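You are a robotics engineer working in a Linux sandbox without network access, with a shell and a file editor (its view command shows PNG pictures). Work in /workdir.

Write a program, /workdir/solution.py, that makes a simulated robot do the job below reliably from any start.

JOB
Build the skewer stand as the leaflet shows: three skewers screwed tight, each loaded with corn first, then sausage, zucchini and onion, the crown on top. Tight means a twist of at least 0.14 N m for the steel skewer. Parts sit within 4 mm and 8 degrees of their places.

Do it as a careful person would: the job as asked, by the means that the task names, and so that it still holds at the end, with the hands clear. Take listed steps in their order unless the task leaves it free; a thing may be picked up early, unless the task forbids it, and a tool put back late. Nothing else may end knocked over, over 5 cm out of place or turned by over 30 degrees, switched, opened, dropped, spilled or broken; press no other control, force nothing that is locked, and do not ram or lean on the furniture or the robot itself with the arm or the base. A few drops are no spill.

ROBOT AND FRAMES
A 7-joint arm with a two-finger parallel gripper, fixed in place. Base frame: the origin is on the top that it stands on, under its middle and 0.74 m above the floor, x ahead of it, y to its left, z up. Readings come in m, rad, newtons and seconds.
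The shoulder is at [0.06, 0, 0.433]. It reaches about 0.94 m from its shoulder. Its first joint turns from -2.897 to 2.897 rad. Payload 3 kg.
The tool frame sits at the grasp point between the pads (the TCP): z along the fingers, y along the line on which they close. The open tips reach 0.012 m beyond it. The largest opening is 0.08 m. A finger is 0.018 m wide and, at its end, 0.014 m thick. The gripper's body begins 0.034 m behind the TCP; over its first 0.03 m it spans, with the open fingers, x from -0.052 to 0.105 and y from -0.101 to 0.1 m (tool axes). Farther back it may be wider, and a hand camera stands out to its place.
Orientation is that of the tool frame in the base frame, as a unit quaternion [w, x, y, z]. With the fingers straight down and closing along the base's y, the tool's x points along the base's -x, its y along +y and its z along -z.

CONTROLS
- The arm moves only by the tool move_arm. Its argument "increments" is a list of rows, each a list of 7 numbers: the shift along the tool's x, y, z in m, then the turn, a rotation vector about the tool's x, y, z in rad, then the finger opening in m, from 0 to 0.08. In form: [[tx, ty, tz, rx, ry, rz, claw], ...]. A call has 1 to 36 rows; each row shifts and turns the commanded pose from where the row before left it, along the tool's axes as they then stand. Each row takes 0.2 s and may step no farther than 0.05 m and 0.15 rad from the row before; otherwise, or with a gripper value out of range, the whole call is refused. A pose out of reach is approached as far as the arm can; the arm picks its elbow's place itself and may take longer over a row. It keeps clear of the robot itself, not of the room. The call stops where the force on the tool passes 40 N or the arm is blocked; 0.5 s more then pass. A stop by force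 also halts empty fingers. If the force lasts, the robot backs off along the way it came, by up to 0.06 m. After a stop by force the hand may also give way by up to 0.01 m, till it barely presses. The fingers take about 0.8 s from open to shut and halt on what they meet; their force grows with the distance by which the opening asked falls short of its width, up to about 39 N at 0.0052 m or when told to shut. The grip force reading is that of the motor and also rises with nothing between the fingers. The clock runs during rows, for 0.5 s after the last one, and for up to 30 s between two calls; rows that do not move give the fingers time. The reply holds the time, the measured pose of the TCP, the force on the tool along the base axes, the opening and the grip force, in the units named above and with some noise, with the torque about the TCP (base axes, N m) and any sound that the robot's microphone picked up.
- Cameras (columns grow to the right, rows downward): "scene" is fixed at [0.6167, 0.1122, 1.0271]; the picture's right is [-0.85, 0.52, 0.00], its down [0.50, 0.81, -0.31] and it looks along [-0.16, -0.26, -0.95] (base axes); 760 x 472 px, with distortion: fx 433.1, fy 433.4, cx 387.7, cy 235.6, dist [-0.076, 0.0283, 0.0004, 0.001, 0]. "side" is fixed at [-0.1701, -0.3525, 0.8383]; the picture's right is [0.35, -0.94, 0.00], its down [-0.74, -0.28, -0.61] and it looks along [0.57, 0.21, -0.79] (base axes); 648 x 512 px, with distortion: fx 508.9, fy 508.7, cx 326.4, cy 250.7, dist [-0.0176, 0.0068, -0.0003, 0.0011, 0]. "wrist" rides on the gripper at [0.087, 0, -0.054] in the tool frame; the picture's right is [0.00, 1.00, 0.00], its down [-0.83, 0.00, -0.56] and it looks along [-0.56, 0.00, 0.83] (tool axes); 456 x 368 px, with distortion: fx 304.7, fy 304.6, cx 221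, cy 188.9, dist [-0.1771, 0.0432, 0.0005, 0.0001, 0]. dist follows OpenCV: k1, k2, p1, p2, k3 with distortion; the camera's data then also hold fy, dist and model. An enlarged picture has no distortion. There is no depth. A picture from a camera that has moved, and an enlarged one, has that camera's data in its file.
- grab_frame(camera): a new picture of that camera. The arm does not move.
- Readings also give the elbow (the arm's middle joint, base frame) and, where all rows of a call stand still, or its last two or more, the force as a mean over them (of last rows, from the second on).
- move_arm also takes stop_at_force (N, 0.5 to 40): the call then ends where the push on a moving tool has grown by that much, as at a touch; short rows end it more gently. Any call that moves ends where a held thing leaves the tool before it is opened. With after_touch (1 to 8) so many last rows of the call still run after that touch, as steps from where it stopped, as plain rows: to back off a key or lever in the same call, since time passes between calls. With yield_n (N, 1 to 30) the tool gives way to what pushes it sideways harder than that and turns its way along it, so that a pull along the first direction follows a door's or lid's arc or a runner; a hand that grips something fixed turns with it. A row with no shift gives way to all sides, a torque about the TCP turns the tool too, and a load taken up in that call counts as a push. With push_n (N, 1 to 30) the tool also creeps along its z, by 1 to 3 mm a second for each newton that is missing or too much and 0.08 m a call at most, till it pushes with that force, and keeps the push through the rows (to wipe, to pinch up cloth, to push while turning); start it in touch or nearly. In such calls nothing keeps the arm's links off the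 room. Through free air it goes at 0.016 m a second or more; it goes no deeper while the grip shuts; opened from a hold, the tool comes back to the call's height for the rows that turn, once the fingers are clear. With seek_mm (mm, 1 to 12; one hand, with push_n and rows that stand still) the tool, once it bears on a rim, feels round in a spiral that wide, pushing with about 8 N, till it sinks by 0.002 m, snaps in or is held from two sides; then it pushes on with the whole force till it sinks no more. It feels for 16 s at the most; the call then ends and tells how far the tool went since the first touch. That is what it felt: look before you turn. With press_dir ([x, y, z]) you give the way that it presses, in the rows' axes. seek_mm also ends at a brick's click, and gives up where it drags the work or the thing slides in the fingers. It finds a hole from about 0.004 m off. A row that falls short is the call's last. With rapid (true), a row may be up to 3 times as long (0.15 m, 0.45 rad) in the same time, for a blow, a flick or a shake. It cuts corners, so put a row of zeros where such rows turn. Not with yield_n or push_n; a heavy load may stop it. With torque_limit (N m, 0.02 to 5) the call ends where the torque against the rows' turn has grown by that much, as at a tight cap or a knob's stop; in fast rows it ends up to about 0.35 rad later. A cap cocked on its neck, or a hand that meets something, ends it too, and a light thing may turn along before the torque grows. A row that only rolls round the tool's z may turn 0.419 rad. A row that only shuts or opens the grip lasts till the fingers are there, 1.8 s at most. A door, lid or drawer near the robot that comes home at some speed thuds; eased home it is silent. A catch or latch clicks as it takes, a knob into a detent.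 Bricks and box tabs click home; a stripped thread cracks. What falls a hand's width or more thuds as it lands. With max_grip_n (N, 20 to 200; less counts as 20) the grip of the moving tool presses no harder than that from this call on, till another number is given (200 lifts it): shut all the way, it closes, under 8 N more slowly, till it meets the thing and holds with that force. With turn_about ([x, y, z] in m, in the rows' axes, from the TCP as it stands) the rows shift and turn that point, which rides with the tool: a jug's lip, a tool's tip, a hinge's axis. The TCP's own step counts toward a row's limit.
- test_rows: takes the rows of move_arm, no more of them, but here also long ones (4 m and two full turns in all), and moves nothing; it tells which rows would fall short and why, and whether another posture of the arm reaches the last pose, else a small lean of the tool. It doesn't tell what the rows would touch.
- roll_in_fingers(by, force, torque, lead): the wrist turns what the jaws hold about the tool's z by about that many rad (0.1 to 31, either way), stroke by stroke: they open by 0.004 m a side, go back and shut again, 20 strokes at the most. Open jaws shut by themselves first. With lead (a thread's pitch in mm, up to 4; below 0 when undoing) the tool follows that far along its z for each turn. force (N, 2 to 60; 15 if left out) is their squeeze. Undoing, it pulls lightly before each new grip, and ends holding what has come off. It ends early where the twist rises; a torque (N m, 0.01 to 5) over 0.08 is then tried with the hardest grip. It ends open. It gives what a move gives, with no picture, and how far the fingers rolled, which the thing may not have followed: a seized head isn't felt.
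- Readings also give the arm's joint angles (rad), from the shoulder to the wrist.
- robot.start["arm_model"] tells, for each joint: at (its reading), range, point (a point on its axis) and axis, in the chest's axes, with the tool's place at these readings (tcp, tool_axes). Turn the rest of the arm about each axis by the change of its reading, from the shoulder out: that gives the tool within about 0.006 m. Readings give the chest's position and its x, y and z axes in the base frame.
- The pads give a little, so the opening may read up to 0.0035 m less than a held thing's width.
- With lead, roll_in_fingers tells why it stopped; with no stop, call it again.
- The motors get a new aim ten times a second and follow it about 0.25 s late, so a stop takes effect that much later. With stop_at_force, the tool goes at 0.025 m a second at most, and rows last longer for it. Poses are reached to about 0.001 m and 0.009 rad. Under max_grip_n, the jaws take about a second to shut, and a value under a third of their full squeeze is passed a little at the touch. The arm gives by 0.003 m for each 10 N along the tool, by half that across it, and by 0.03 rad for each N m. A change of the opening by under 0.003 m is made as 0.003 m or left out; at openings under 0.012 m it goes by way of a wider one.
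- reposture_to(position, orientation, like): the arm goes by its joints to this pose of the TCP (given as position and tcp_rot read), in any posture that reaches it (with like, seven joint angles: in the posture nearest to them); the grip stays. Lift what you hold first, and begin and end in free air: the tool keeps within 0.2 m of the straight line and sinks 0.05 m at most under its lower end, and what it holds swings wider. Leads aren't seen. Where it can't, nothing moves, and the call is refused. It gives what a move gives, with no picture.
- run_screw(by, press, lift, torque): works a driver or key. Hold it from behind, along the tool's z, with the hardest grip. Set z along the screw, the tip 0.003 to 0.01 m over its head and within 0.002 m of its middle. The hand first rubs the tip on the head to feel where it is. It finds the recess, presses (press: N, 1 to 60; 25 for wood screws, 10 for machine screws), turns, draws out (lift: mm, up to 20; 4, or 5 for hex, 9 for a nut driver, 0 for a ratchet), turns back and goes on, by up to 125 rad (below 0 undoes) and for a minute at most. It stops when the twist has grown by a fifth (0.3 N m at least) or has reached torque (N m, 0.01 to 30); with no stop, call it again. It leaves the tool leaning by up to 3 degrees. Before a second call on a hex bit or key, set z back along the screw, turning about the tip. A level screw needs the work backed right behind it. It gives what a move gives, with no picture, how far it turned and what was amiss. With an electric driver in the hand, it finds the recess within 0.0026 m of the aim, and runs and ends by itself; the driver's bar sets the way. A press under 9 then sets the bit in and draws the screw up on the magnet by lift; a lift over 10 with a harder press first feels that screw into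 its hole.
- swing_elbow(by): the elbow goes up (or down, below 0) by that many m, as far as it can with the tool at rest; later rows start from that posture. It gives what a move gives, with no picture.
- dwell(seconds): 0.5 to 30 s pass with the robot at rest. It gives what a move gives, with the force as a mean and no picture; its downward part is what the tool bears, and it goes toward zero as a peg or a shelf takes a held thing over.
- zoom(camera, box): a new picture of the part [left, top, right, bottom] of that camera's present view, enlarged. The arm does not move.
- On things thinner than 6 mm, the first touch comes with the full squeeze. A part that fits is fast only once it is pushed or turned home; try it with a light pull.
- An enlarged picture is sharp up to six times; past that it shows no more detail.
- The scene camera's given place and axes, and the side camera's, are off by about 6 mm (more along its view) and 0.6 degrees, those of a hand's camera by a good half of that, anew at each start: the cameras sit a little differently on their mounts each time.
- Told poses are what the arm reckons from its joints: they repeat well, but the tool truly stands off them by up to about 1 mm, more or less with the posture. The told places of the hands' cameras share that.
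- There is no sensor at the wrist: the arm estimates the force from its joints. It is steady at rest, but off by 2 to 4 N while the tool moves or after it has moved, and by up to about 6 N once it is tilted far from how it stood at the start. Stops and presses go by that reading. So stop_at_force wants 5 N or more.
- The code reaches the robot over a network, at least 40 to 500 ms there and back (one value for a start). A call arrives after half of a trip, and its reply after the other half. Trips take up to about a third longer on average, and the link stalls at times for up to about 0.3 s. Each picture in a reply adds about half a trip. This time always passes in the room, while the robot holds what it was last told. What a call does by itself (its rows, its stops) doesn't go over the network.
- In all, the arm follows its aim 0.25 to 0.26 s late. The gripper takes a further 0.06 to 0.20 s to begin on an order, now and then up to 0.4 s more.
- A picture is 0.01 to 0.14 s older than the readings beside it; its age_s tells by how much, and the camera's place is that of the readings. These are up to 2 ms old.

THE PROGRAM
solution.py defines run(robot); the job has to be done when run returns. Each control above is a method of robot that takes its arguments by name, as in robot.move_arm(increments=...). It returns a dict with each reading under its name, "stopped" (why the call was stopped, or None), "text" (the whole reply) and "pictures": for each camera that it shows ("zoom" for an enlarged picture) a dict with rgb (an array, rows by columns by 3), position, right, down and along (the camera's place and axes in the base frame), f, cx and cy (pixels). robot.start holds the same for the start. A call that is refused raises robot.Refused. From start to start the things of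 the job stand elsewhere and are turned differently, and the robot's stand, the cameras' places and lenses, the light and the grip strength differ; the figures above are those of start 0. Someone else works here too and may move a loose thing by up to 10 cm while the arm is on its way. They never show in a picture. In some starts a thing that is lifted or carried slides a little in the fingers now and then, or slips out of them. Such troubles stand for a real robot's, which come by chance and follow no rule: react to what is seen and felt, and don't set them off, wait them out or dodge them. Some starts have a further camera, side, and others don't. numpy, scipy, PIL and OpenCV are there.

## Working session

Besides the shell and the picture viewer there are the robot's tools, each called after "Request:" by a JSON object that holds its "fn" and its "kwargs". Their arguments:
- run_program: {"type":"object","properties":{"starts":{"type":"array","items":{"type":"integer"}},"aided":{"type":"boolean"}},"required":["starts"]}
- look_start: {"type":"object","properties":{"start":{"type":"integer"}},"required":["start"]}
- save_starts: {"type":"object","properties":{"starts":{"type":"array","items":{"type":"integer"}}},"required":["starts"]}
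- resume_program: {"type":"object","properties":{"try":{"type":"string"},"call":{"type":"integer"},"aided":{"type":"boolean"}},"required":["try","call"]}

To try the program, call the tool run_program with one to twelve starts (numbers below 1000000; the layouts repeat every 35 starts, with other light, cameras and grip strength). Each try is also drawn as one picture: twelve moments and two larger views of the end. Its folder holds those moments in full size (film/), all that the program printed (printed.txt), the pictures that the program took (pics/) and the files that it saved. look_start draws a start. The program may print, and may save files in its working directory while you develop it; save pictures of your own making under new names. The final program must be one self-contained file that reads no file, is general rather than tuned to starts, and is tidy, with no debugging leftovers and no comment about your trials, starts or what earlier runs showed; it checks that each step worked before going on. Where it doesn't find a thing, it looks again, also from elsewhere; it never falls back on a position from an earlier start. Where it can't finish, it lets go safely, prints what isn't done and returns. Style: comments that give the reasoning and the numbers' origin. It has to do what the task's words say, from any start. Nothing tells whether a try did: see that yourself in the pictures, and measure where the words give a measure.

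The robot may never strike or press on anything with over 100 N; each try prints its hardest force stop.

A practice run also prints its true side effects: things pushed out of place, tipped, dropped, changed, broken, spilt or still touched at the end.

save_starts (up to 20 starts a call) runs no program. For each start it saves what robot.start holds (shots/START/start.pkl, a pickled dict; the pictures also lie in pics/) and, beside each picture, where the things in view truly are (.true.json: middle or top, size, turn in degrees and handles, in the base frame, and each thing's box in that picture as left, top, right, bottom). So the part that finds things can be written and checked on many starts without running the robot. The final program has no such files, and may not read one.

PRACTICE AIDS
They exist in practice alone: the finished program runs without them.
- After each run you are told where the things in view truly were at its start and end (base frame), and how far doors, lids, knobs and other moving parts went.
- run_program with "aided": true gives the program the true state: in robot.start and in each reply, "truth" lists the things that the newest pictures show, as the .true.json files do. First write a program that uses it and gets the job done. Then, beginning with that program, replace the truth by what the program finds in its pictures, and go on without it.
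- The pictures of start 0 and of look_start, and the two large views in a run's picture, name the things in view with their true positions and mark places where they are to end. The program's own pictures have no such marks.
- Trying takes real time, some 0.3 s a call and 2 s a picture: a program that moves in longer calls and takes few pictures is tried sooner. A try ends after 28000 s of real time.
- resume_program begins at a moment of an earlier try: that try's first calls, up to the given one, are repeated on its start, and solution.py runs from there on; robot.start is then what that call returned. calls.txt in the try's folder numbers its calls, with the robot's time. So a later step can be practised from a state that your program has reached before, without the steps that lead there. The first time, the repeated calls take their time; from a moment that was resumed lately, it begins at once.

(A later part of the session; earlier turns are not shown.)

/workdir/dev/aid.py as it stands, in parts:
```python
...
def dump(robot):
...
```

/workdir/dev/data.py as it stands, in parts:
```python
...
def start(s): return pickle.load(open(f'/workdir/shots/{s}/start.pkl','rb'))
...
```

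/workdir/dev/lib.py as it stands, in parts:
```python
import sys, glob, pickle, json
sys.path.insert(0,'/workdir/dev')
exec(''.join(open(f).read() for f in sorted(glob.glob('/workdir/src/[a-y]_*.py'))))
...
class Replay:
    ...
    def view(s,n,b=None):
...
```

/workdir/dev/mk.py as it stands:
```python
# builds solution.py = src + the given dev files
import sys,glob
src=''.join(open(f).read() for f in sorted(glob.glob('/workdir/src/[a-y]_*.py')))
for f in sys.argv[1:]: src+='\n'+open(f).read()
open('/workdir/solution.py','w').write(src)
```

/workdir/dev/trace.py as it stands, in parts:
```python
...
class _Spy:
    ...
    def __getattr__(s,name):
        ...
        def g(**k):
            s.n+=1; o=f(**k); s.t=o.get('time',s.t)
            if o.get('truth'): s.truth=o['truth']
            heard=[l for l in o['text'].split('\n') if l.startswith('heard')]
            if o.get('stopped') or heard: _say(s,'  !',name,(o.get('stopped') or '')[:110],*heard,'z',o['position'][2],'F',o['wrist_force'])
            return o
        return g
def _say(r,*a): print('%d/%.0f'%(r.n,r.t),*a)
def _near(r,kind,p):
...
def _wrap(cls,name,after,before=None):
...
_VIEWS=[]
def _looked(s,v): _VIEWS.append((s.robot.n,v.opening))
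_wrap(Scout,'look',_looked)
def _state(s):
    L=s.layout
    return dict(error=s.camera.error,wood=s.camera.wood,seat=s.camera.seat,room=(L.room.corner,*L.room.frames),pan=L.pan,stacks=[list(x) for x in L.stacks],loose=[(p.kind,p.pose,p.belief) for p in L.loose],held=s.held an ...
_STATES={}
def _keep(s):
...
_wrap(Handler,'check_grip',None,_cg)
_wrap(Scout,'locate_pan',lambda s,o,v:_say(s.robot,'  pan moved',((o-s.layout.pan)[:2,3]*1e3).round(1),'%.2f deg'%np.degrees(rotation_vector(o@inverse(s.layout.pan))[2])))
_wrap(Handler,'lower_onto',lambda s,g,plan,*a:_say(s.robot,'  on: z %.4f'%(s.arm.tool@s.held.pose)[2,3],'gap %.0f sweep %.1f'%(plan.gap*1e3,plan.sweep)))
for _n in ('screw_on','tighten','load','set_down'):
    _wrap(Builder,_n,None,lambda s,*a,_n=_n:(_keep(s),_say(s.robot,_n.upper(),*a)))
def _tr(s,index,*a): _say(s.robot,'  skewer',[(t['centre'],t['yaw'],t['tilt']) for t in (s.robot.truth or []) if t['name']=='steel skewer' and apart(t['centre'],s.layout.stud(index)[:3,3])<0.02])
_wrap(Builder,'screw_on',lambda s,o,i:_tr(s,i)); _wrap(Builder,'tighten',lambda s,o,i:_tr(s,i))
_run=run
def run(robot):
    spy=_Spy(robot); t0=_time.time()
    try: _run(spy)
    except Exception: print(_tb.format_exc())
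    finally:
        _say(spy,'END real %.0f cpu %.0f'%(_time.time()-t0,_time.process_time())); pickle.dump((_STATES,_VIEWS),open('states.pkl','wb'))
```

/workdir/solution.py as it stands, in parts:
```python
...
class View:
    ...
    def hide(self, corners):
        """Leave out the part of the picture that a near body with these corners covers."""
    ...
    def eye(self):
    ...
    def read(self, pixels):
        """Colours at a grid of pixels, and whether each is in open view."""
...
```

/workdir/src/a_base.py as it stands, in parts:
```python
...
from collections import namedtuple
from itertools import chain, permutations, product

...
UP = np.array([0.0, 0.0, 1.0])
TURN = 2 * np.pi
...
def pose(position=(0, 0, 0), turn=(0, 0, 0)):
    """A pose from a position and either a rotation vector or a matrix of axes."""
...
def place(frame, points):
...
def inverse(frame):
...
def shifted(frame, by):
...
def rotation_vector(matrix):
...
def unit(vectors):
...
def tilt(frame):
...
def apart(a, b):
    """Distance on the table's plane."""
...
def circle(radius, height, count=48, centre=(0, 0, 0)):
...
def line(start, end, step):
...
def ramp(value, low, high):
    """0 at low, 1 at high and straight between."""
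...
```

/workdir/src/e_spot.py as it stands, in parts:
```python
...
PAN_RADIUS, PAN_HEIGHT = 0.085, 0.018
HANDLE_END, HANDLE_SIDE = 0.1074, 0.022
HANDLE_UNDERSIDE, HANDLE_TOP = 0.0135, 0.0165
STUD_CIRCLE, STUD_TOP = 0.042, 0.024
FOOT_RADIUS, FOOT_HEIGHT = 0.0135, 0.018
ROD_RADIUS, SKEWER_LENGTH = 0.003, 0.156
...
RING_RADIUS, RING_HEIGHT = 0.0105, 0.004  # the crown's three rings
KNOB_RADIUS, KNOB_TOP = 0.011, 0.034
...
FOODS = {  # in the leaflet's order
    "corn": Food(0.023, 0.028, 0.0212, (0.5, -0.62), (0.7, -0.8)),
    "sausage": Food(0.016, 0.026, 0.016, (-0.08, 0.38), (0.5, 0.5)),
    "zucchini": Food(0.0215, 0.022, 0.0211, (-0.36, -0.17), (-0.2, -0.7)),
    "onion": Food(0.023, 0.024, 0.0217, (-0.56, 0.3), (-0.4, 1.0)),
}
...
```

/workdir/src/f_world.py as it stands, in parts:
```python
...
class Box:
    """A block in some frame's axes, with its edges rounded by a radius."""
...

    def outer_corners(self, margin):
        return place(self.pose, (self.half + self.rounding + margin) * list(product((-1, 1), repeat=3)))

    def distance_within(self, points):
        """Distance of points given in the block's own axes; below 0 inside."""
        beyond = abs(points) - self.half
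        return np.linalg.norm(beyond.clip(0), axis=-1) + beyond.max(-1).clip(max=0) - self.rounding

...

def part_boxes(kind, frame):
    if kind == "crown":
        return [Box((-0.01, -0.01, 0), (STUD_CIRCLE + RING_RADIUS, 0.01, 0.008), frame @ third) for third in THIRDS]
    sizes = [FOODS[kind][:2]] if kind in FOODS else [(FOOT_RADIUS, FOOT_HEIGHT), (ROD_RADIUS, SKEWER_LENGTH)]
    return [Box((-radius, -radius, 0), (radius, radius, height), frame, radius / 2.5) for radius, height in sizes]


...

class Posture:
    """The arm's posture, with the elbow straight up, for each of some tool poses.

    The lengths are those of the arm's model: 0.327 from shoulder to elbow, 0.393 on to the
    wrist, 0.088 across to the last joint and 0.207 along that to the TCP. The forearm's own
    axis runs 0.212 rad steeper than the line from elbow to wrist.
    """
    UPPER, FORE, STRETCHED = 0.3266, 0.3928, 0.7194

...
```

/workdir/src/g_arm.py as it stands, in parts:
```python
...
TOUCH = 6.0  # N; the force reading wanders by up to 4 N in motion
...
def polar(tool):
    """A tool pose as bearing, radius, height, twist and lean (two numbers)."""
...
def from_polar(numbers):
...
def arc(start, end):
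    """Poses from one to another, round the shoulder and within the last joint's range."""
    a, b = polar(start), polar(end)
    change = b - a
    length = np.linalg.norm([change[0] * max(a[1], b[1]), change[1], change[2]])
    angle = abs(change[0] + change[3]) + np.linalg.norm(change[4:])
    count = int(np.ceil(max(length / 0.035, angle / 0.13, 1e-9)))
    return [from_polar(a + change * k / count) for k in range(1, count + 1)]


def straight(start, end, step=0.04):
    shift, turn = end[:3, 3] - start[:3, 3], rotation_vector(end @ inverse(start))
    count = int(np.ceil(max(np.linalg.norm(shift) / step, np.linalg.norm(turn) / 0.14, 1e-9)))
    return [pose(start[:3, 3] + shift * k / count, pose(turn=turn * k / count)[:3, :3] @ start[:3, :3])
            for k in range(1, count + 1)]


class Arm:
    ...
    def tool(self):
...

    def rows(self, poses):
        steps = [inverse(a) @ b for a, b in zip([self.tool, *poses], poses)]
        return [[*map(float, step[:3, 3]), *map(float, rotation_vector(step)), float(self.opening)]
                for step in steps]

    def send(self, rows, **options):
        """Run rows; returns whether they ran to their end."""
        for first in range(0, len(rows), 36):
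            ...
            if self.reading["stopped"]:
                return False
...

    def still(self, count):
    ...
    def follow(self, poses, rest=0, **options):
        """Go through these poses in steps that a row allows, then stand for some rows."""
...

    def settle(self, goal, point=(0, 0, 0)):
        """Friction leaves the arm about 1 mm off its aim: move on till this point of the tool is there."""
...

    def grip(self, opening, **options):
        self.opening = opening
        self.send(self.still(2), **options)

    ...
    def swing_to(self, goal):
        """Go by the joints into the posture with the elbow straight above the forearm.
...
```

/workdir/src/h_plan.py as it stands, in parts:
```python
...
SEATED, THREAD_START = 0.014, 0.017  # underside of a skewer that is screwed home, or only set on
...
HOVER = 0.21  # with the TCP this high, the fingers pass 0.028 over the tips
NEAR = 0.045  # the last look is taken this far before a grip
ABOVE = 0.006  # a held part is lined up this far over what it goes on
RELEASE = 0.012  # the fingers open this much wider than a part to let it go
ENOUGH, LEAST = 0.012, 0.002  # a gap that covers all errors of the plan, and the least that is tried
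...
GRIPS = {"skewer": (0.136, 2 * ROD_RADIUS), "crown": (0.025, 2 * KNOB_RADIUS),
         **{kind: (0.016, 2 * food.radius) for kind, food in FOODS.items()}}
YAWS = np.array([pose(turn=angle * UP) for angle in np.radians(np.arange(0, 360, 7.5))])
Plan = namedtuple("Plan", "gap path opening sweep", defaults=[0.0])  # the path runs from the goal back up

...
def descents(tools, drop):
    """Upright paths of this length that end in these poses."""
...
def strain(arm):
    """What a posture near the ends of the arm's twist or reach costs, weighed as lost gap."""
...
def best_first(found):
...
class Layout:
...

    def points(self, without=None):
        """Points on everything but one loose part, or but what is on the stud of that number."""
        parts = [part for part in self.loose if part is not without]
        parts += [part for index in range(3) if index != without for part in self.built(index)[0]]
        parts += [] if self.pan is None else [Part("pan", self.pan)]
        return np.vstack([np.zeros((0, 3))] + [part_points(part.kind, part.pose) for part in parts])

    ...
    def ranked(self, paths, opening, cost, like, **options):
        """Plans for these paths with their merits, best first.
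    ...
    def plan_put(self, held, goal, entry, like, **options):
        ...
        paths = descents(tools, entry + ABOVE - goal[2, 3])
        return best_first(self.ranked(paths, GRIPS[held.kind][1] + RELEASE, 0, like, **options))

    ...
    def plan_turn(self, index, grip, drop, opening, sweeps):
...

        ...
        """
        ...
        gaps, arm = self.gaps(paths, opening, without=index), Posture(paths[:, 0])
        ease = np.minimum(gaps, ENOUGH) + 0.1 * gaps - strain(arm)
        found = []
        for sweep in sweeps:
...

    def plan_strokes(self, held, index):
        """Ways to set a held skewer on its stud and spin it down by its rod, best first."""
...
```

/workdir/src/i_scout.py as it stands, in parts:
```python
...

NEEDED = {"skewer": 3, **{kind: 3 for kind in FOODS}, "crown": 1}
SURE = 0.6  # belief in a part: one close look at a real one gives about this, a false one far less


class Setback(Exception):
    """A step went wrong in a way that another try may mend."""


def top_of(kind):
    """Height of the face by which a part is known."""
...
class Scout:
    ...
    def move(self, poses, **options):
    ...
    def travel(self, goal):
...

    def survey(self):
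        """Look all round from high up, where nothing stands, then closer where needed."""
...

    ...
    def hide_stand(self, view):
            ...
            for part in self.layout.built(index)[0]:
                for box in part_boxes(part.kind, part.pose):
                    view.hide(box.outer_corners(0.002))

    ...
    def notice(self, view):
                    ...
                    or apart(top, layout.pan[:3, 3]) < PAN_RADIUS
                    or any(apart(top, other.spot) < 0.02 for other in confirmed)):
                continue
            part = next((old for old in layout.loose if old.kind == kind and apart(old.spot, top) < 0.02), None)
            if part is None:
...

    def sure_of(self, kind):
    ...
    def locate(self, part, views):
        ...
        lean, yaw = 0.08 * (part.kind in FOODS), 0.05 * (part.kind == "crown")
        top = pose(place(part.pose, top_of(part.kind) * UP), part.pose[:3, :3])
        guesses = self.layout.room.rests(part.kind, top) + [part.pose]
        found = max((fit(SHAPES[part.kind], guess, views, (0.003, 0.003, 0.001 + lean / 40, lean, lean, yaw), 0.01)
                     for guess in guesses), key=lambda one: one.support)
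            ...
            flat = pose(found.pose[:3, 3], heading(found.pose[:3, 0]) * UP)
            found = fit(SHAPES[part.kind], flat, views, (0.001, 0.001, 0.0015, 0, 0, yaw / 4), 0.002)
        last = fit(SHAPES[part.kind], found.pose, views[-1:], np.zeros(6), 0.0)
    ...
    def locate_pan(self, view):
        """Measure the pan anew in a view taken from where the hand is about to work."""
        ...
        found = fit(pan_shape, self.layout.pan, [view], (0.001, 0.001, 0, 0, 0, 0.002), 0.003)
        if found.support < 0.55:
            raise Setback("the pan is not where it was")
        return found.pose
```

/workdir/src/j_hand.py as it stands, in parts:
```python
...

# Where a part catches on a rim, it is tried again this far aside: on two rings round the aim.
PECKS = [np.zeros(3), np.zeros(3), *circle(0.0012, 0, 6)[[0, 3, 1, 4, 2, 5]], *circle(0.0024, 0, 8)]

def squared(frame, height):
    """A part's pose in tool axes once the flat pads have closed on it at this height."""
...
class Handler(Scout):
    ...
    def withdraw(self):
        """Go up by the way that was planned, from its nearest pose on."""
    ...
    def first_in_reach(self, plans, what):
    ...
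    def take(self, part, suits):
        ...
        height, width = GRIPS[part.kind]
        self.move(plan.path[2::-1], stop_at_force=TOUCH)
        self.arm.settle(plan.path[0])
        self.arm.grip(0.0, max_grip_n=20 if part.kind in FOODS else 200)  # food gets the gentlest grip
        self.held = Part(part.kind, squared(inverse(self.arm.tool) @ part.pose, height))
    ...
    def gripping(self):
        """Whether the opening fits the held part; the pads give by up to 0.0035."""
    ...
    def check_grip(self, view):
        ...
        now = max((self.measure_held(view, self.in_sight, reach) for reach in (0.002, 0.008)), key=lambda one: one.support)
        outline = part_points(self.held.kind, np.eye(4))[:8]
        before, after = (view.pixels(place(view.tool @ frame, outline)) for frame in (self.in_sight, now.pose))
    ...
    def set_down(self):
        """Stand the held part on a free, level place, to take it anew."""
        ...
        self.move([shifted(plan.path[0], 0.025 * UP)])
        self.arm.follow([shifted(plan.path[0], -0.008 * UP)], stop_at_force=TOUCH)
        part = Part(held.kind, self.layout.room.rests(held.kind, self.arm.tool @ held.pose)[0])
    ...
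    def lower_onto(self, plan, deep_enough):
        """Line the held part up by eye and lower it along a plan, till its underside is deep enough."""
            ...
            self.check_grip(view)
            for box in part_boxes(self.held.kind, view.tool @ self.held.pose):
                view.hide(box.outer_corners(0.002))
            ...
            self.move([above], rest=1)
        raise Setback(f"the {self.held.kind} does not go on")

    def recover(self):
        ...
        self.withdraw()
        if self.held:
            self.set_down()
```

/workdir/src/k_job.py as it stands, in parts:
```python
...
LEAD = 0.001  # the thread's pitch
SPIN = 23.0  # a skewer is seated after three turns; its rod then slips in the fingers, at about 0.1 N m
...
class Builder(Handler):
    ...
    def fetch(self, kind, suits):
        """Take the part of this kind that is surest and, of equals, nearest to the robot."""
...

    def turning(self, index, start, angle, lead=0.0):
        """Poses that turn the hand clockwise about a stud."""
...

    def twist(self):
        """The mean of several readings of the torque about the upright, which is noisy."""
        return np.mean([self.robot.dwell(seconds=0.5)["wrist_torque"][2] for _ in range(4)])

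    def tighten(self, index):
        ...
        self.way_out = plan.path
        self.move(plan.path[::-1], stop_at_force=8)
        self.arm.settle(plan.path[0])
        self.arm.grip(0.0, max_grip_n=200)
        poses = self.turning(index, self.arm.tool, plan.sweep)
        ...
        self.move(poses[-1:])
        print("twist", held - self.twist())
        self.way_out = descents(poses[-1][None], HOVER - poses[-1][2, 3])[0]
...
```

View /workdir/pics/v.png

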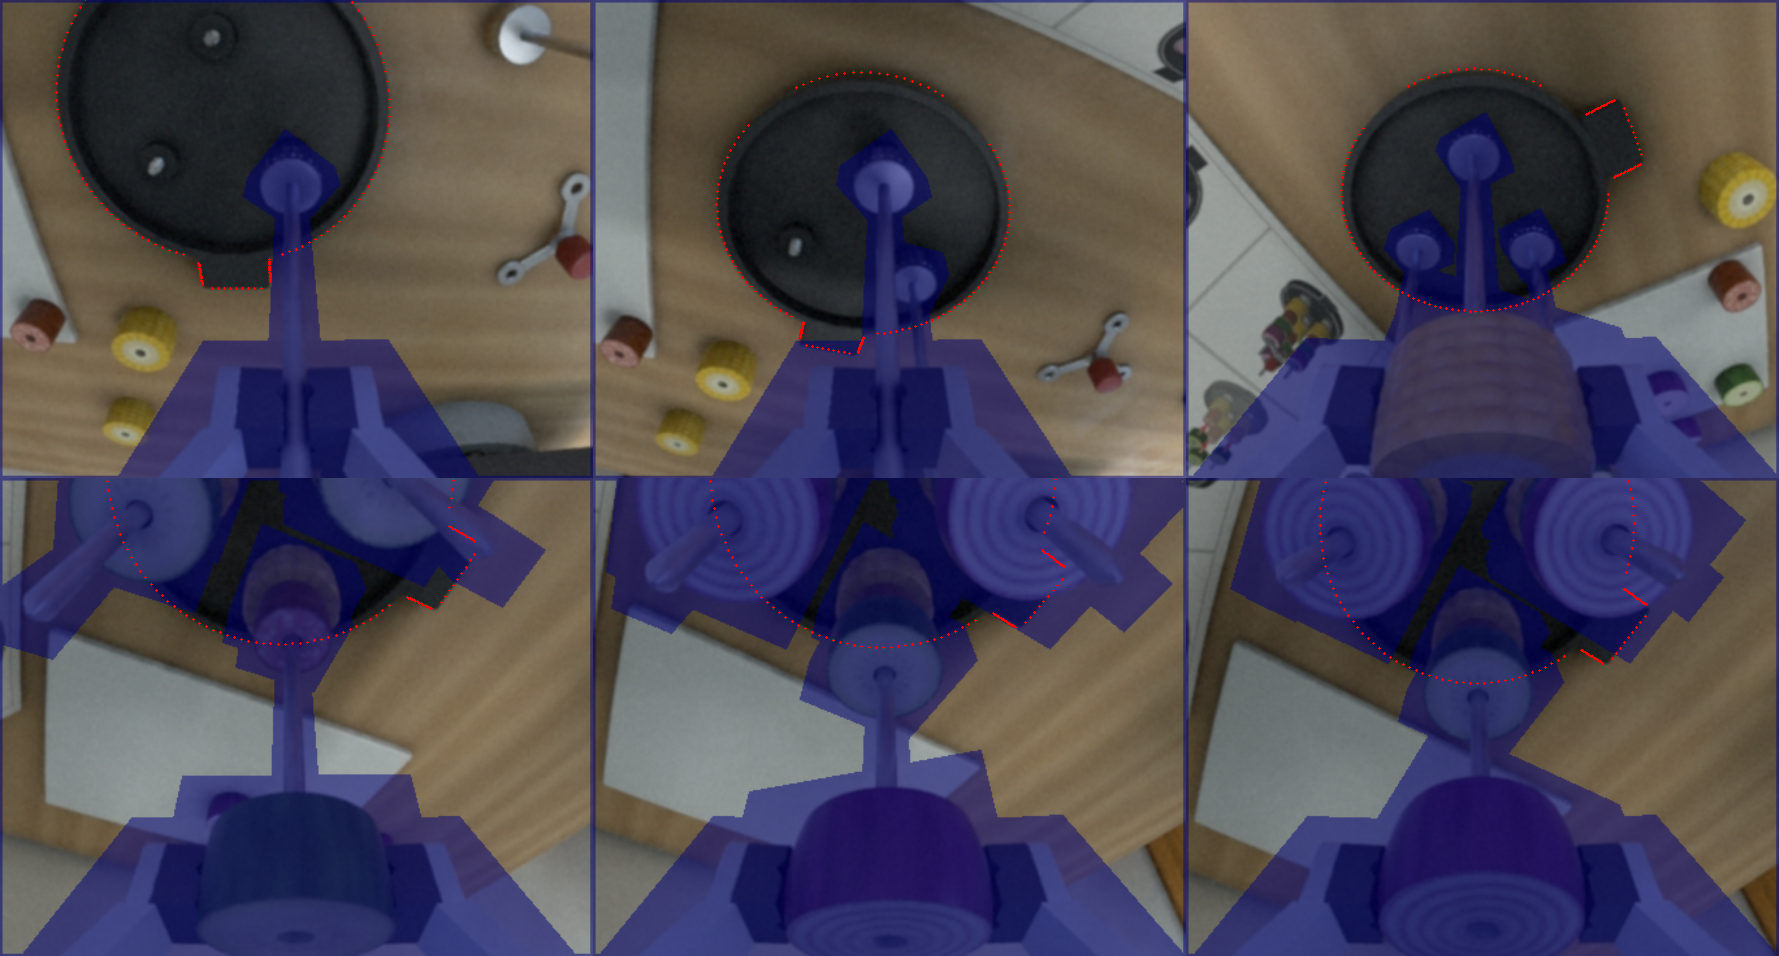

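```bash
cd /workdir; export OMP_NUM_THREADS=1
python3 - <<'E'
def sub(p,*pairs):
    s=open(p).read()
    for a,b in zip(pairs[::2],pairs[1::2]):
        if isinstance(a,tuple):
            i=s.index(a[0]); j=s.index(a[1],i) if a[1] else len(s); s=s[:i]+b+s[j:]
        else:
            assert a in s,(p,a); s=s.replace(a,b)
    open(p,'w').write(s)
open('dev/sub.py','w').write('''def sub(p,*pairs):
    p='/workdir/'+p; s=open(p).read()
    for a,b in zip(pairs[::2],pairs[1::2]):
        if isinstance(a,tuple):
            i=s.index(a[0]); j=s.index(a[1],i) if a[1] else len(s); s=s[:i]+b+s[j:]
        else:
            assert a in s,(p,a); s=s.replace(a,b)
    open(p,'w').write(s)
''')
sub('src/e_spot.py','STUD_TOP = 0.042, 0.024','STUD_TOP = 0.042, 0.025')
sub('src/f_world.py',
('def part_boxes(','class Posture:'),'''def drums(kind):
    """A part as upright cylinders: the middle of each one's underside, its radius and its height."""
    if kind in FOODS:
        return [(np.zeros(3), *FOODS[kind][:2])]
    if kind == "skewer":
        return [(np.zeros(3), FOOT_RADIUS, FOOT_HEIGHT), (np.zeros(3), ROD_RADIUS, SKEWER_LENGTH)]
    if kind == "pan":
        return ([(np.zeros(3), PAN_RADIUS, PAN_HEIGHT)]
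                + [((HANDLE_END - 0.01, side * (HANDLE_SIDE - 0.01), 0), 0.011, PAN_HEIGHT) for side in (-1, 1)]
                + [(stud, ROD_RADIUS, STUD_TOP) for stud in -circle(STUD_CIRCLE, 0, 3)])
    return ([(np.zeros(3), KNOB_RADIUS, KNOB_TOP)]
            + [(ring, RING_RADIUS, RING_HEIGHT) for ring in circle(STUD_CIRCLE, 0, 3)]
            + [(arm, 0.007, 2 * RING_HEIGHT) for arm in circle(STUD_CIRCLE / 2, 0, 3)])


def part_boxes(kind, frame):
    return [Box((-radius, -radius, 0), (radius, radius, height), frame @ pose(middle), min(radius, height) / 2.5)
            for middle, radius, height in drums(kind)]


@cache
def part_points(kind):
    """Points on a part's surface, 0.012 apart at most, so that no finger fits between."""
    return np.vstack([circle(radius, z, 3 + int(radius / 0.002), middle)
                      for middle, radius, height in drums(kind) for z in line([0], [height], 0.012)[:, 0]])


def hide_part(view, kind, frame):
    for middle, radius, height in drums(kind):
        view.hide(place(frame, np.vstack([circle(radius + 0.002, z, 12, middle) for z in (-0.001, height + 0.002)])))


''',
('    def outer_corners','    def distance_within'),'')
sub('src/a_base.py','from itertools import','from functools import cache\nfrom itertools import')
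sub('src/g_arm.py',
'length / 0.035, angle / 0.13','length / 0.045, angle / 0.135',
'def straight(start, end, step=0.04):','def straight(start, end):',
'np.linalg.norm(shift) / step, np.linalg.norm(turn) / 0.14,','np.linalg.norm(shift) / 0.049, np.linalg.norm(turn) / 0.148,',
('    def rows(self','    def send('),'''    def rows(self, poses, start=None):
        steps = [inverse(a) @ b for a, b in zip([self.tool if start is None else start, *poses], poses)]
        return [[*map(float, step[:3, 3]), *map(float, rotation_vector(step)), float(self.opening)]
                for step in steps]

''',
('    def settle(','    def grip('),'''    def steer(self, point, target, steps):
        """Sink by 0.001 at a time, bringing a point of the tool over a target.

        The joints stick and slip by about 0.001 of the tool's way, so corrections at rest
        only hunt to and fro. In steady small steps the arm follows to 0.0002.
        """
        for count in range(steps):
            off = (target - place(self.tool, point)) * [1, 1, 0]
            if count and np.linalg.norm(off) < 0.0003:
                break
            self.follow([shifted(self.tool, (0.7 if count else 1) * off - 0.001 * UP)])

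    def sink(self, depth, gently=0.0):
        """Go straight down till something is touched; over the first part in steps of 0.001."""
        stops = [*np.arange(0.001, min(gently, depth), 0.001), depth]
        return self.follow([shifted(self.tool, -stop * UP) for stop in stops], stop_at_force=TOUCH)

''',
'''        self.opening = opening
        self.send(self.still(2), **options)''','''        self.opening = opening
        self.send(self.still(1), **options)''')
sub('src/h_plan.py',
'''        parts = [part for part in self.loose if part is not without]
''','''        parts = [part for part in self.likely() if part is not without]
''',
'[part_points(part.kind, part.pose) for part in parts]','[place(part.pose, part_points(part.kind)) for part in parts]',
'''    def points(self''','''    def likely(self):
        """The loose parts that are sure, and as many doubtful ones as are still missing."""
        parts = []
        for kind, count in NEEDED.items():
            missing = count - sum(stack.count(kind) for stack in self.stacks)
            known = sorted((part for part in self.loose if part.kind == kind), key=lambda part: -part.belief)
            parts += [part for rank, part in enumerate(known) if part.belief >= SURE or rank < missing]
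        return parts

    def points(self''',
'''Plan = namedtuple''','''NEEDED = {"skewer": 3, **{kind: 3 for kind in FOODS}, "crown": 1}
SURE = 0.6  # belief in a part: one close look at a real one gives about this, a false one far less
Plan = namedtuple''',
'ABOVE = 0.006','ABOVE = 0.008',
'''        return best_first(self.ranked(paths, GRIPS[held.kind][1] + RELEASE, 0, like, **options))''','''        # With the camera over the stand, the stacks would hide the pan's outline.
        inward = unit((self.pan - goal)[:3, 3] * [1, 1, 0]) * (held.kind != "crown")
        cost = 0.002 * (tools[:, :3, 0] @ inward).clip(0)
        return best_first(self.ranked(paths, GRIPS[held.kind][1] + RELEASE, cost, like, **options))''',
'''        ease = np.minimum(gaps, ENOUGH) + 0.1 * gaps - strain(arm)
''','''        # A folded arm, or a wrist that is nearly straight, makes the elbow swing aside.
        ease = np.minimum(gaps, ENOUGH) + 0.1 * gaps - strain(arm) - 0.003 * ramp(arm.span, 0.34, 0.22)
        ease -= 0.002 * ramp(arm.wrist_bend, 0.6, -0.2)
''')
sub('src/i_scout.py',
('NEEDED = {','class Setback'),'\n',
'''                for box in part_boxes(part.kind, part.pose):
                    view.hide(box.outer_corners(0.002))''','''                hide_part(view, part.kind, part.pose)''',
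'''or any(apart(top, other.spot) < 0.02 for other in confirmed)):''','''or any(apart(top, other.spot) < 0.02 for other in confirmed)
                    or kind == "skewer" and any(apart(top, crown.spot) < STUD_CIRCLE + 0.008  # its rings look like feet
                                                for crown in self.sure_of("crown"))):''',
'(0.003, 0.003, 0.001 + lean / 40, lean, lean, yaw)','(0.003, 0.003, 1.5 * rise, lean, lean, yaw)',
'(0.001, 0.001, 0.0015, 0, 0, yaw / 4)','(0.001, 0.001, rise, 0, 0, yaw / 4)',
'''        top = pose(place(part.pose''','''        rise = 0.0015 * (part.kind != "skewer")  # a skewer is seen from too high up to tell its height
        top = pose(place(part.pose''',
'''        if found.support < 0.55:
            raise Setback("the pan is not where it was")
        return found.pose''','''        if found.count >= 40 and found.support < 0.5:
            raise Setback("the pan is not where it was")
        if found.count >= 40:
            self.layout.pan = found.pose''',
'''    def survey(self):''','''    def raise_elbow(self):
        """Near the robot the elbow may swing aside and stay there, where the plans do not reckon with it."""
        if abs(self.arm.reading["joint angles"][2]) > 1.0:
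            angle, _, _, twist, _, _ = polar(self.arm.tool)
            self.travel(from_polar([angle, 0.4, 0.36, twist, 0, 0]))
            self.arm.swing_to(from_polar([angle, 0.4, 0.36, np.clip(twist, -0.5, 1.0), 0, 0]))

    def survey(self):''')
sub('src/j_hand.py',
('# Where a part catches','def squared'),'''# Where a part catches on a rim, it is tried again this far aside (tool axes), on two rings
# round the aim. The camera is least sure along x, so that comes first.
PECKS = [np.zeros(3), *circle(0.0011, 0, 6)[[0, 3, 1, 4, 2, 5]], *circle(0.0022, 0, 10)[[0, 5, 1, 6, 9, 4, 2, 7, 8, 3]]]


''',
'''        self.move(plan.path[2::-1], stop_at_force=TOUCH)
        self.arm.settle(plan.path[0])
''','''        self.move(plan.path[1::-1], stop_at_force=TOUCH)
''',
'outline = part_points(self.held.kind, np.eye(4))[:8]','outline = circle(0.015, top_of(self.held.kind), 8)',
('            for box in part_boxes(self.held.kind','        raise Setback(f"the {self.held.kind} does not go on'),'''            hide_part(view, self.held.kind, view.tool @ self.held.pose)
            self.locate_pan(view)
            goal = self.layout.pan @ on_pan @ inverse(self.held.pose)
            goal = shifted(goal, goal[:3, :3] @ aside * [1, 1, 0])
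            self.arm.steer(self.held.pose[:3, 3], place(goal, self.held.pose[:3, 3]), 4)
            self.arm.sink(self.arm.tool[2, 3] - goal[2, 3], gently=ABOVE)
            if self.gripping() and (self.arm.tool @ self.held.pose)[2, 3] < deep_enough:
                return
            self.move([shifted(goal, (drop + 0.003) * UP), shifted(goal, drop * UP)], rest=1)
''',
'''        self.arm.follow([shifted(plan.path[0], -0.008 * UP)], stop_at_force=TOUCH)''','''        self.arm.sink(0.033)''',
'''        if self.held:
            self.set_down()
''','''        if self.held:
            self.set_down()
        if self.layout:
            self.raise_elbow()
''')
sub('src/k_job.py',
('    def turning(','    def twist('),'''    def turning(self, index, start, angle, step=0.13, lead=0.0):
        """Poses that turn the hand clockwise about a stud, sinking by lead for each turn."""
        stud = self.layout.stud(index)
        return [stud @ pose(-lead * part / TURN * UP, -part * UP) @ inverse(stud) @ start
                for part in np.linspace(0, angle, 2 + int(abs(angle) / step))[1:]]

    def screw_on(self, index):
        self.fetch("skewer", lambda held: self.layout.plan_strokes(held, index))
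        plan = self.first_in_reach(self.layout.plan_strokes(self.held, index), "screw the skewer on")
        plan = plan._replace(path=np.array([shifted(plan.path[0], -0.004 * UP), plan.path[-1]]))
        self.lower_onto(plan, (THREAD_START + STUD_TOP) / 2)
        self.held, start = None, self.arm.tool
        self.layout.stacks[index].append("skewer")
        self.way_out = descents(start[None], HOVER - start[2, 3])[0]
        # Each stroke returns by the very rows that it went, so the fingers find the rod
        # where they left it. Only an upright hand turns quickly without straying.
        step = 0.3 if tilt(start) > np.pi - 0.05 else 0.14
        poses = self.turning(index, start, plan.sweep, step, LEAD)
        for _ in range(int(np.ceil(SPIN / plan.sweep))):
            self.arm.opening = 0.0
            rows = self.arm.still(1) + self.arm.rows(poses, start) + self.arm.still(2)
            self.arm.opening = plan.opening
            rows += self.arm.still(1) + self.arm.rows([*poses[-2::-1], start], poses[-1]) + self.arm.still(2)
            if not self.arm.send(rows, rapid=True):
                raise Setback(self.arm.reading["stopped"])
        self.withdraw()

''',
'''        self.move(plan.path[::-1], stop_at_force=8)
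        self.arm.settle(plan.path[0])
''','''        self.move(plan.path[::-1], stop_at_force=8)
''',
'''        print("twist", held - self.twist())''','''        self.twisted = held - self.twist()''',
'for _ in range(4)])','for _ in range(3)])')
E
python3 - <<'E'
import sys; sys.path.insert(0,'/workdir/dev')
from sub import sub
sub('dev/trace.py',
"def _say(r,*a): print('%d/%.0f'%(r.n,r.t),*a)","""_OUT=open('trace.txt','w'); _CALLS=[]
def _say(r,*a): print('%d/%.0f'%(r.n,r.t),*a,file=_OUT,flush=True)
def print(*a,_p=print,**k):
    _p(*a,**k)
    if 'file' not in k: _p('>>',*a,file=_OUT,flush=True)""",
"            heard=","            _CALLS.append((s.n,s.t,name,*[o.get(k) for k in ('position','tcp_rot','joint angles','wrist_force','wrist_torque','opening','stopped','truth')]))\n            heard=",
"if o.get('stopped') or heard: _say(s,'  !',name,(o.get('stopped') or '')[:110]","if o.get('stopped') or heard: _say(s,'  !',(o.get('stopped') or '').split(';')[0].replace('the force on the tool changed by as much as was asked','touch')[:150]",
"pickle.dump((_STATES,_VIEWS)","pickle.dump((_STATES,_VIEWS,_CALLS)",
"_VIEWS.append((s.robot.n,v.opening))","(_VIEWS.append((s.robot.n,v.opening,dict(position=v.told[:3,3],right=v.told[:3,0],down=v.told[:3,1],along=v.told[:3,2]))),_keep(s))",
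"_wrap(Scout,'locate_pan',lambda s,o,v:_say(s.robot,'  pan moved',((o-s.layout.pan)[:2,3]*1e3).round(1),'%.2f deg'%np.degrees(rotation_vector(o@inverse(s.layout.pan))[2])))",
"""_wrap(Scout,'locate_pan',lambda s,o,v:apart(s._pan[:3,3],s.layout.pan[:3,3])>0.0006 and _say(s.robot,'  pan moved',((s.layout.pan-s._pan)[:2,3]*1e3).round(1),'%.2f deg'%np.degrees(rotation_vector(s.layout.pan@inverse(s._pan))[2])),lambda s,v:setattr(s,'_pan',s.layout.pan))
def _st(a,o,point,target,n): a._aim=(point,target); a._off=(place(a.tool,point)-target)[:2]
_wrap(Arm,'steer',_st)
_wrap(Arm,'sink',lambda a,o,*x,**k:k and _say(a.robot,'  sink off',(a._off*1e3).round(1),'->',((place(a.tool,a._aim[0])-a._aim[1])[:2]*1e3).round(1),'z %.4f'%place(a.tool,a._aim[0])[2]))
_wrap(Arm,'swing_to',None,lambda a,g:a.robot.n>40 and _say(a.robot,'  reposture from',np.round(a.reading['joint angles'],2)))""",
"_wrap(Builder,'tighten',lambda s,o,i:_tr(s,i))","_wrap(Builder,'tighten',lambda s,o,i:(_tr(s,i),_say(s.robot,'  twist %.2f'%s.twisted,np.round(s.arm.reading['joint angles'],2))))",
("_wrap(Handler,'lower_onto'","for _n in"),"",
"    held=s.held and (s.held.kind,s.held.pose,s.in_sight))" if False else "held=s.held and (s.held.kind,s.held.pose,s.in_sight))","held=s.held and (s.held.kind,s.held.pose,s.in_sight))")
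E
sed -i 's/^def _looked(s,v): (_VIEWS/def _looked(s,v): (_VIEWS/' dev/trace.py; python3 dev/mk.py dev/trace.py; cd /tmp && python3 -c "
exec(open('/workdir/solution.py').read())"; cd /workdir/dev; python3 t21.py | cut -c1-150 | sed -n '1p;6p;25p;35p'
```

```text
0 r [0.3, 0.37, 0.35] tight [17 14 14] [17  9 14] ['p0.15 g30 sw2.1', 'p0.00 g16 sw4.2', 'p0.00 g16 sw4.2'] crown [7, 8, 8, 7] 1.4
5 r [0.25, 0.3, 0.32] tight [16 14 14] [16  9 14] ['p0.45 g30 sw1.0', 'p0.00 g16 sw4.2', 'p0.00 g16 sw4.2'] crown [-1, 8, 7, 7] 1.3
24 r [0.27, 0.35, 0.33] tight [17 14 14] [17 14 14] ['p0.30 g30 sw1.0', 'p0.00 g16 sw4.2', 'p0.00 g16 sw4.2'] crown [7, 8, 8, 7] 1.3
34 r [0.27, 0.29, 0.34] tight [16 14 14] [16 14 14] ['p0.30 g30 sw1.0', 'p0.15 g14 sw2.1', 'p0.00 g16 sw4.2'] crown [-1, 8, 7, 7] 1.3
```

Request:
{"fn": "run_program", "kwargs": {"starts": [0,2,3,5], "aided": true}}

```text
start 0: the program ran to its end; ended at 291 s after 120 calls; force stops 0; side effects: none; picture: runs/020_start0/film.png
truly, at the start (base frame, m): skewer pan middle [0.311, -0.214, 0.013], turned -178.0 degrees; corn wheel middle [0.707, -0.281, 0.014], turned -23.0 degrees; sausage slice middle [0.471, -0.276, 0.022], turned 126.0 degrees; zucchini slice middle [0.465, -0.035, 0.011], turned 60.0 degrees; onion slice middle [0.632, -0.387, 0.019], turned -56.0 degrees; corn wheel middle [0.524, 0.043, 0.014], turned 74.0 degrees; sausage slice middle [0.675, -0.047, 0.013], turned -151.0 degrees; zucchini slice middle [0.236, -0.06, 0.011], turned 119.0 degrees; onion slice middle [0.615, -0.163, 0.021], turned 67.0 degrees; corn wheel middle [0.481, -0.198, 0.023], turned 106.0 degrees; sausage slice middle [0.385, -0.068, 0.013], turned 84.0 degrees; zucchini slice middle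 [0.325, -0.352, 0.011], turned 179.0 degrees; onion slice middle [0.573, -0.042, 0.012], turned -84.0 degrees; skewer crown middle [0.102, -0.22, 0.017], turned 171.0 degrees; steel skewer middle [0.259, -0.351, 0.078], turned -152.0 degrees; steel skewer middle [0.13, -0.308, 0.078], turned -179.0 degrees
truly, at the end (base frame, m): skewer pan middle [0.307, -0.206, 0.013], turned -178.0 degrees; corn wheel middle [0.707, -0.281, 0.014], turned -23.0 degrees; sausage slice middle [0.471, -0.276, 0.022], turned 126.0 degrees; zucchini slice middle [0.465, -0.035, 0.011], turned 60.0 degrees; onion slice middle [0.632, -0.387, 0.019], turned -56.0 degrees; corn wheel middle [0.524, 0.043, 0.014], turned 74.0 degrees; sausage slice middle [0.675, -0.047, 0.013], turned -151.0 degrees; zucchini slice middle [0.236, -0.06, 0.011], turned 119.0 degrees; onion slice middle [0.615, -0.163, 0.021], turned 67.0 degrees; corn wheel middle [0.481, -0.198, 0.023], turned 106.0 degrees; sausage slice middle [0.385, -0.068, 0.013], turned 84.0 degrees; zucchini slice middle [0.325, -0.352, 0.011], turned 179.0 degrees; onion slice middle [0.573, -0.042, 0.012], turned -84.0 degrees; skewer crown middle [0.102, -0.22, 0.017], turned 171.0 degrees; steel skewer middle [0.259, -0.351, 0.078], turned -152.0 degrees; steel skewer middle [0.271, -0.197, 0.092], turned -52.0 degrees
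Trying again: stopped in row 9: the held thing left the tool; the commanded pose is now the measured one
Trying again: there is no clear way
Trying again: there is no clear way
Trying again: there is no clear way
Trying again: there is no clear way
Trying again: there is no clear way
Trying again: there is no clear way
Trying again: there is no clear way
Stopped: there is no clear way

start 2: the program ran to its end; ended at 1354 s after 532 calls; force stops 0; side effects: none; picture: runs/020_start2/film.png
truly, at the start (base frame, m): skewer pan middle [0.42, 0.047, 0.013], turned -135.0 degrees; corn wheel middle [0.63, 0.393, 0.014], turned -60.0 degrees; sausage slice middle [0.826, 0.053, 0.013], turned -176.0 degrees; zucchini slice middle [0.599, 0.282, 0.02], turned 29.0 degrees; onion slice middle [0.678, 0.197, 0.021], turned -118.0 degrees; corn wheel middle [0.607, 0.064, 0.023], turned 179.0 degrees; sausage slice middle [0.293, 0.243, 0.013], turned 33.0 degrees; zucchini slice middle [0.526, 0.435, 0.011], turned 20.0 degrees; onion slice middle [0.541, 0.237, 0.021], turned 38.0 degrees; corn wheel middle [0.286, 0.005, 0.014], turned 133.0 degrees; sausage slice middle [0.47, -0.088, 0.013], turned -176.0 degrees; zucchini slice middle [0.548, 0.142, 0.02], turned 17.0 degrees; onion slice middle [0.733, 0.285, 0.012], turned -179.0 degrees; skewer crown middle [0.327, -0.081, 0.017], turned -123.0 degrees; steel skewer middle [0.409, -0.12, 0.078], turned -120.0 degrees; steel skewer middle [0.35, -0.183, 0.078], turned -138.0 degrees
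truly, at the end (base frame, m): skewer pan middle [0.419, 0.046, 0.013], turned -134.0 degrees; corn wheel middle [0.63, 0.393, 0.014], turned -60.0 degrees; sausage slice middle [0.826, 0.053, 0.013], turned -176.0 degrees; zucchini slice middle [0.599, 0.282, 0.02], turned 29.0 degrees; onion slice middle [0.678, 0.197, 0.021], turned -118.0 degrees; corn wheel middle [0.386, 0.027, 0.046], turned -174.0 degrees; sausage slice middle [0.293, 0.243, 0.013], turned 33.0 degrees; zucchini slice middle [0.526, 0.435, 0.011], turned 20.0 degrees; onion slice middle [0.541, 0.237, 0.021], turned 38.0 degrees; corn wheel middle [0.457, 0.009, 0.046], turned 133.0 degrees; sausage slice middle [0.47, -0.088, 0.013], turned -176.0 degrees; zucchini slice middle [0.548, 0.142, 0.02], turned 17.0 degrees; onion slice middle [0.733, 0.285, 0.012], turned -179.0 degrees; skewer crown middle [0.327, -0.081, 0.017], turned -123.0 degrees; steel skewer middle [0.437, 0.079, 0.092], turned 101.0 degrees; steel skewer middle [0.457, 0.009, 0.092], turned 54.0 degrees
Trying again: stopped in row 2: the arm was blocked (forearm on something outside); the commanded pose is now the measured one
Trying again: stopped in row 2: the arm was blocked (forearm on something outside); the commanded pose is now the measured one
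Trying again: stopped in row 2: the arm was blocked (forearm on something outside); the commanded pose is now the measured one
Trying again: no corn is to be seen
Trying again: no corn is to be seen
Trying again: no corn is to be seen
Trying again: no corn is to be seen
Trying again: no corn is to be seen
Trying again: no corn is to be seen
Trying again: no corn is to be seen
Trying again: no corn is to be seen
Stopped: no corn is to be seen

start 3: the program ran to its end; ended at 689 s after 297 calls; force stops 0; side effects: none; picture: runs/020_start3/film.png
truly, at the start (base frame, m): skewer pan middle [0.28, -0.313, 0.013], turned 180.0 degrees; corn wheel middle [0.591, -0.26, 0.023], turned -168.0 degrees; sausage slice middle [0.471, -0.379, 0.022], turned 180.0 degrees; zucchini slice middle [0.673, -0.431, 0.011], turned -149.0 degrees; onion slice middle [0.587, -0.433, 0.021], turned 38.0 degrees; corn wheel middle [0.286, -0.161, 0.014], turned 100.0 degrees; sausage slice middle [0.609, -0.574, 0.013], turned -57.0 degrees; zucchini slice middle [0.553, -0.339, 0.02], turned 68.0 degrees; onion slice middle [0.418, -0.219, 0.021], turned 123.0 degrees; corn wheel middle [0.368, -0.044, 0.014], turned 117.0 degrees; sausage slice middle [0.681, -0.305, 0.013], turned -16.0 degrees; zucchini slice middle [0.657, -0.161, 0.011], turned -7.0 degrees; onion slice middle [0.254, -0.452, 0.012], turned -110.0 degrees; skewer crown middle [0.075, -0.235, 0.017], turned 180.0 degrees; steel skewer middle [0.114, -0.416, 0.078], turned -167.0 degrees; steel skewer middle [0.074, -0.466, 0.078], turned 169.0 degrees
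truly, at the end (base frame, m): skewer pan middle [0.28, -0.315, 0.013], turned -179.0 degrees; corn wheel middle [0.281, -0.368, 0.046], turned -108.0 degrees; sausage slice middle [0.471, -0.379, 0.022], turned 180.0 degrees; zucchini slice middle [0.673, -0.431, 0.011], turned -149.0 degrees; onion slice middle [0.587, -0.433, 0.021], turned 37.0 degrees; corn wheel middle [0.244, -0.306, 0.046], turned 138.0 degrees; sausage slice middle [0.609, -0.574, 0.013], turned -57.0 degrees; zucchini slice middle [0.553, -0.339, 0.02], turned 68.0 degrees; onion slice middle [0.418, -0.219, 0.021], turned 123.0 degrees; corn wheel middle [0.368, -0.044, 0.014], turned 117.0 degrees; sausage slice middle [0.681, -0.305, 0.013], turned -16.0 degrees; zucchini slice middle [0.657, -0.161, 0.011], turned -7.0 degrees; onion slice middle [0.254, -0.452, 0.012], turned -110.0 degrees; skewer crown middle [0.075, -0.235, 0.017], turned 180.0 degrees; steel skewer middle [0.281, -0.368, 0.092], turned 43.0 degrees; steel skewer middle [0.316, -0.304, 0.092], turned 19.0 degrees
Trying again: the corn is not where it was
Trying again: the corn is not where it was
Trying again: the corn is not where it was
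Trying again: the corn is not where it was
Trying again: the corn is not where it was
Trying again: the corn is not where it was
Trying again: the corn is not where it was
Trying again: the corn is not where it was
Trying again: the corn is not where it was
Trying again: the corn is not where it was
Stopped: the corn is not where it was

start 5: the program ran to its end; ended at 809 s after 401 calls; force stops 1, the hardest at 40 N; side effects: sk corn1 is still touched; picture: runs/020_start5/film.png
truly, at the start (base frame, m): skewer pan middle [0.322, 0.11, 0.013], turned -141.0 degrees; corn wheel middle [0.694, 0.416, 0.014], turned 125.0 degrees; sausage slice middle [0.779, 0.318, 0.013], turned -66.0 degrees; zucchini slice middle [0.506, 0.055, 0.011], turned 131.0 degrees; onion slice middle [0.663, 0.339, 0.021], turned 91.0 degrees; corn wheel middle [0.389, 0.481, 0.014], turned 3.0 degrees; sausage slice middle [0.452, 0.285, 0.022], turned -24.0 degrees; zucchini slice middle [0.787, 0.159, 0.011], turned 64.0 degrees; onion slice middle [0.666, 0.19, 0.021], turned -131.0 degrees; corn wheel middle [0.485, 0.436, 0.014], turned 30.0 degrees; sausage slice middle [0.496, 0.232, 0.022], turned 128.0 degrees; zucchini slice middle [0.528, 0.322, 0.02], turned -168.0 degrees; onion slice middle [0.597, 0.107, 0.021], turned -155.0 degrees; skewer crown middle [0.37, -0.281, 0.017], turned -174.0 degrees; steel skewer middle [0.406, -0.018, 0.078], turned -127.0 degrees; steel skewer middle [0.283, -0.043, 0.078], turned -118.0 degrees
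truly, at the end (base frame, m): skewer pan middle [0.325, 0.119, 0.013], turned -144.0 degrees; corn wheel middle [0.694, 0.416, 0.014], turned 125.0 degrees; sausage slice middle [0.779, 0.318, 0.013], turned -66.0 degrees; zucchini slice middle [0.506, 0.055, 0.011], turned 131.0 degrees; onion slice middle [0.663, 0.339, 0.021], turned 91.0 degrees; corn wheel middle [0.292, 0.099, 0.192], turned -56.0 degrees; sausage slice middle [0.452, 0.285, 0.022], turned -24.0 degrees; zucchini slice middle [0.787, 0.159, 0.011], turned 64.0 degrees; onion slice middle [0.666, 0.19, 0.021], turned -131.0 degrees; corn wheel middle [0.485, 0.436, 0.014], turned 30.0 degrees; sausage slice middle [0.496, 0.232, 0.022], turned 128.0 degrees; zucchini slice middle [0.528, 0.322, 0.02], turned -168.0 degrees; onion slice middle [0.597, 0.107, 0.021], turned -155.0 degrees; skewer crown middle [0.37, -0.281, 0.017], turned -174.0 degrees; steel skewer middle [0.348, 0.148, 0.092], turned 5.0 degrees; steel skewer middle [0.356, 0.076, 0.092], turned -39.0 degrees
Trying again: the pan is not where it was
Trying again: the pan is not where it was
Trying again: the pan is not where it was
Trying again: the pan is not where it was
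Trying again: the pan is not where it was
Trying again: the pan is not where it was
Trying again: the pan is not where it was
Trying again: the pan is not where it was
Stopped: the pan is not where it was
```

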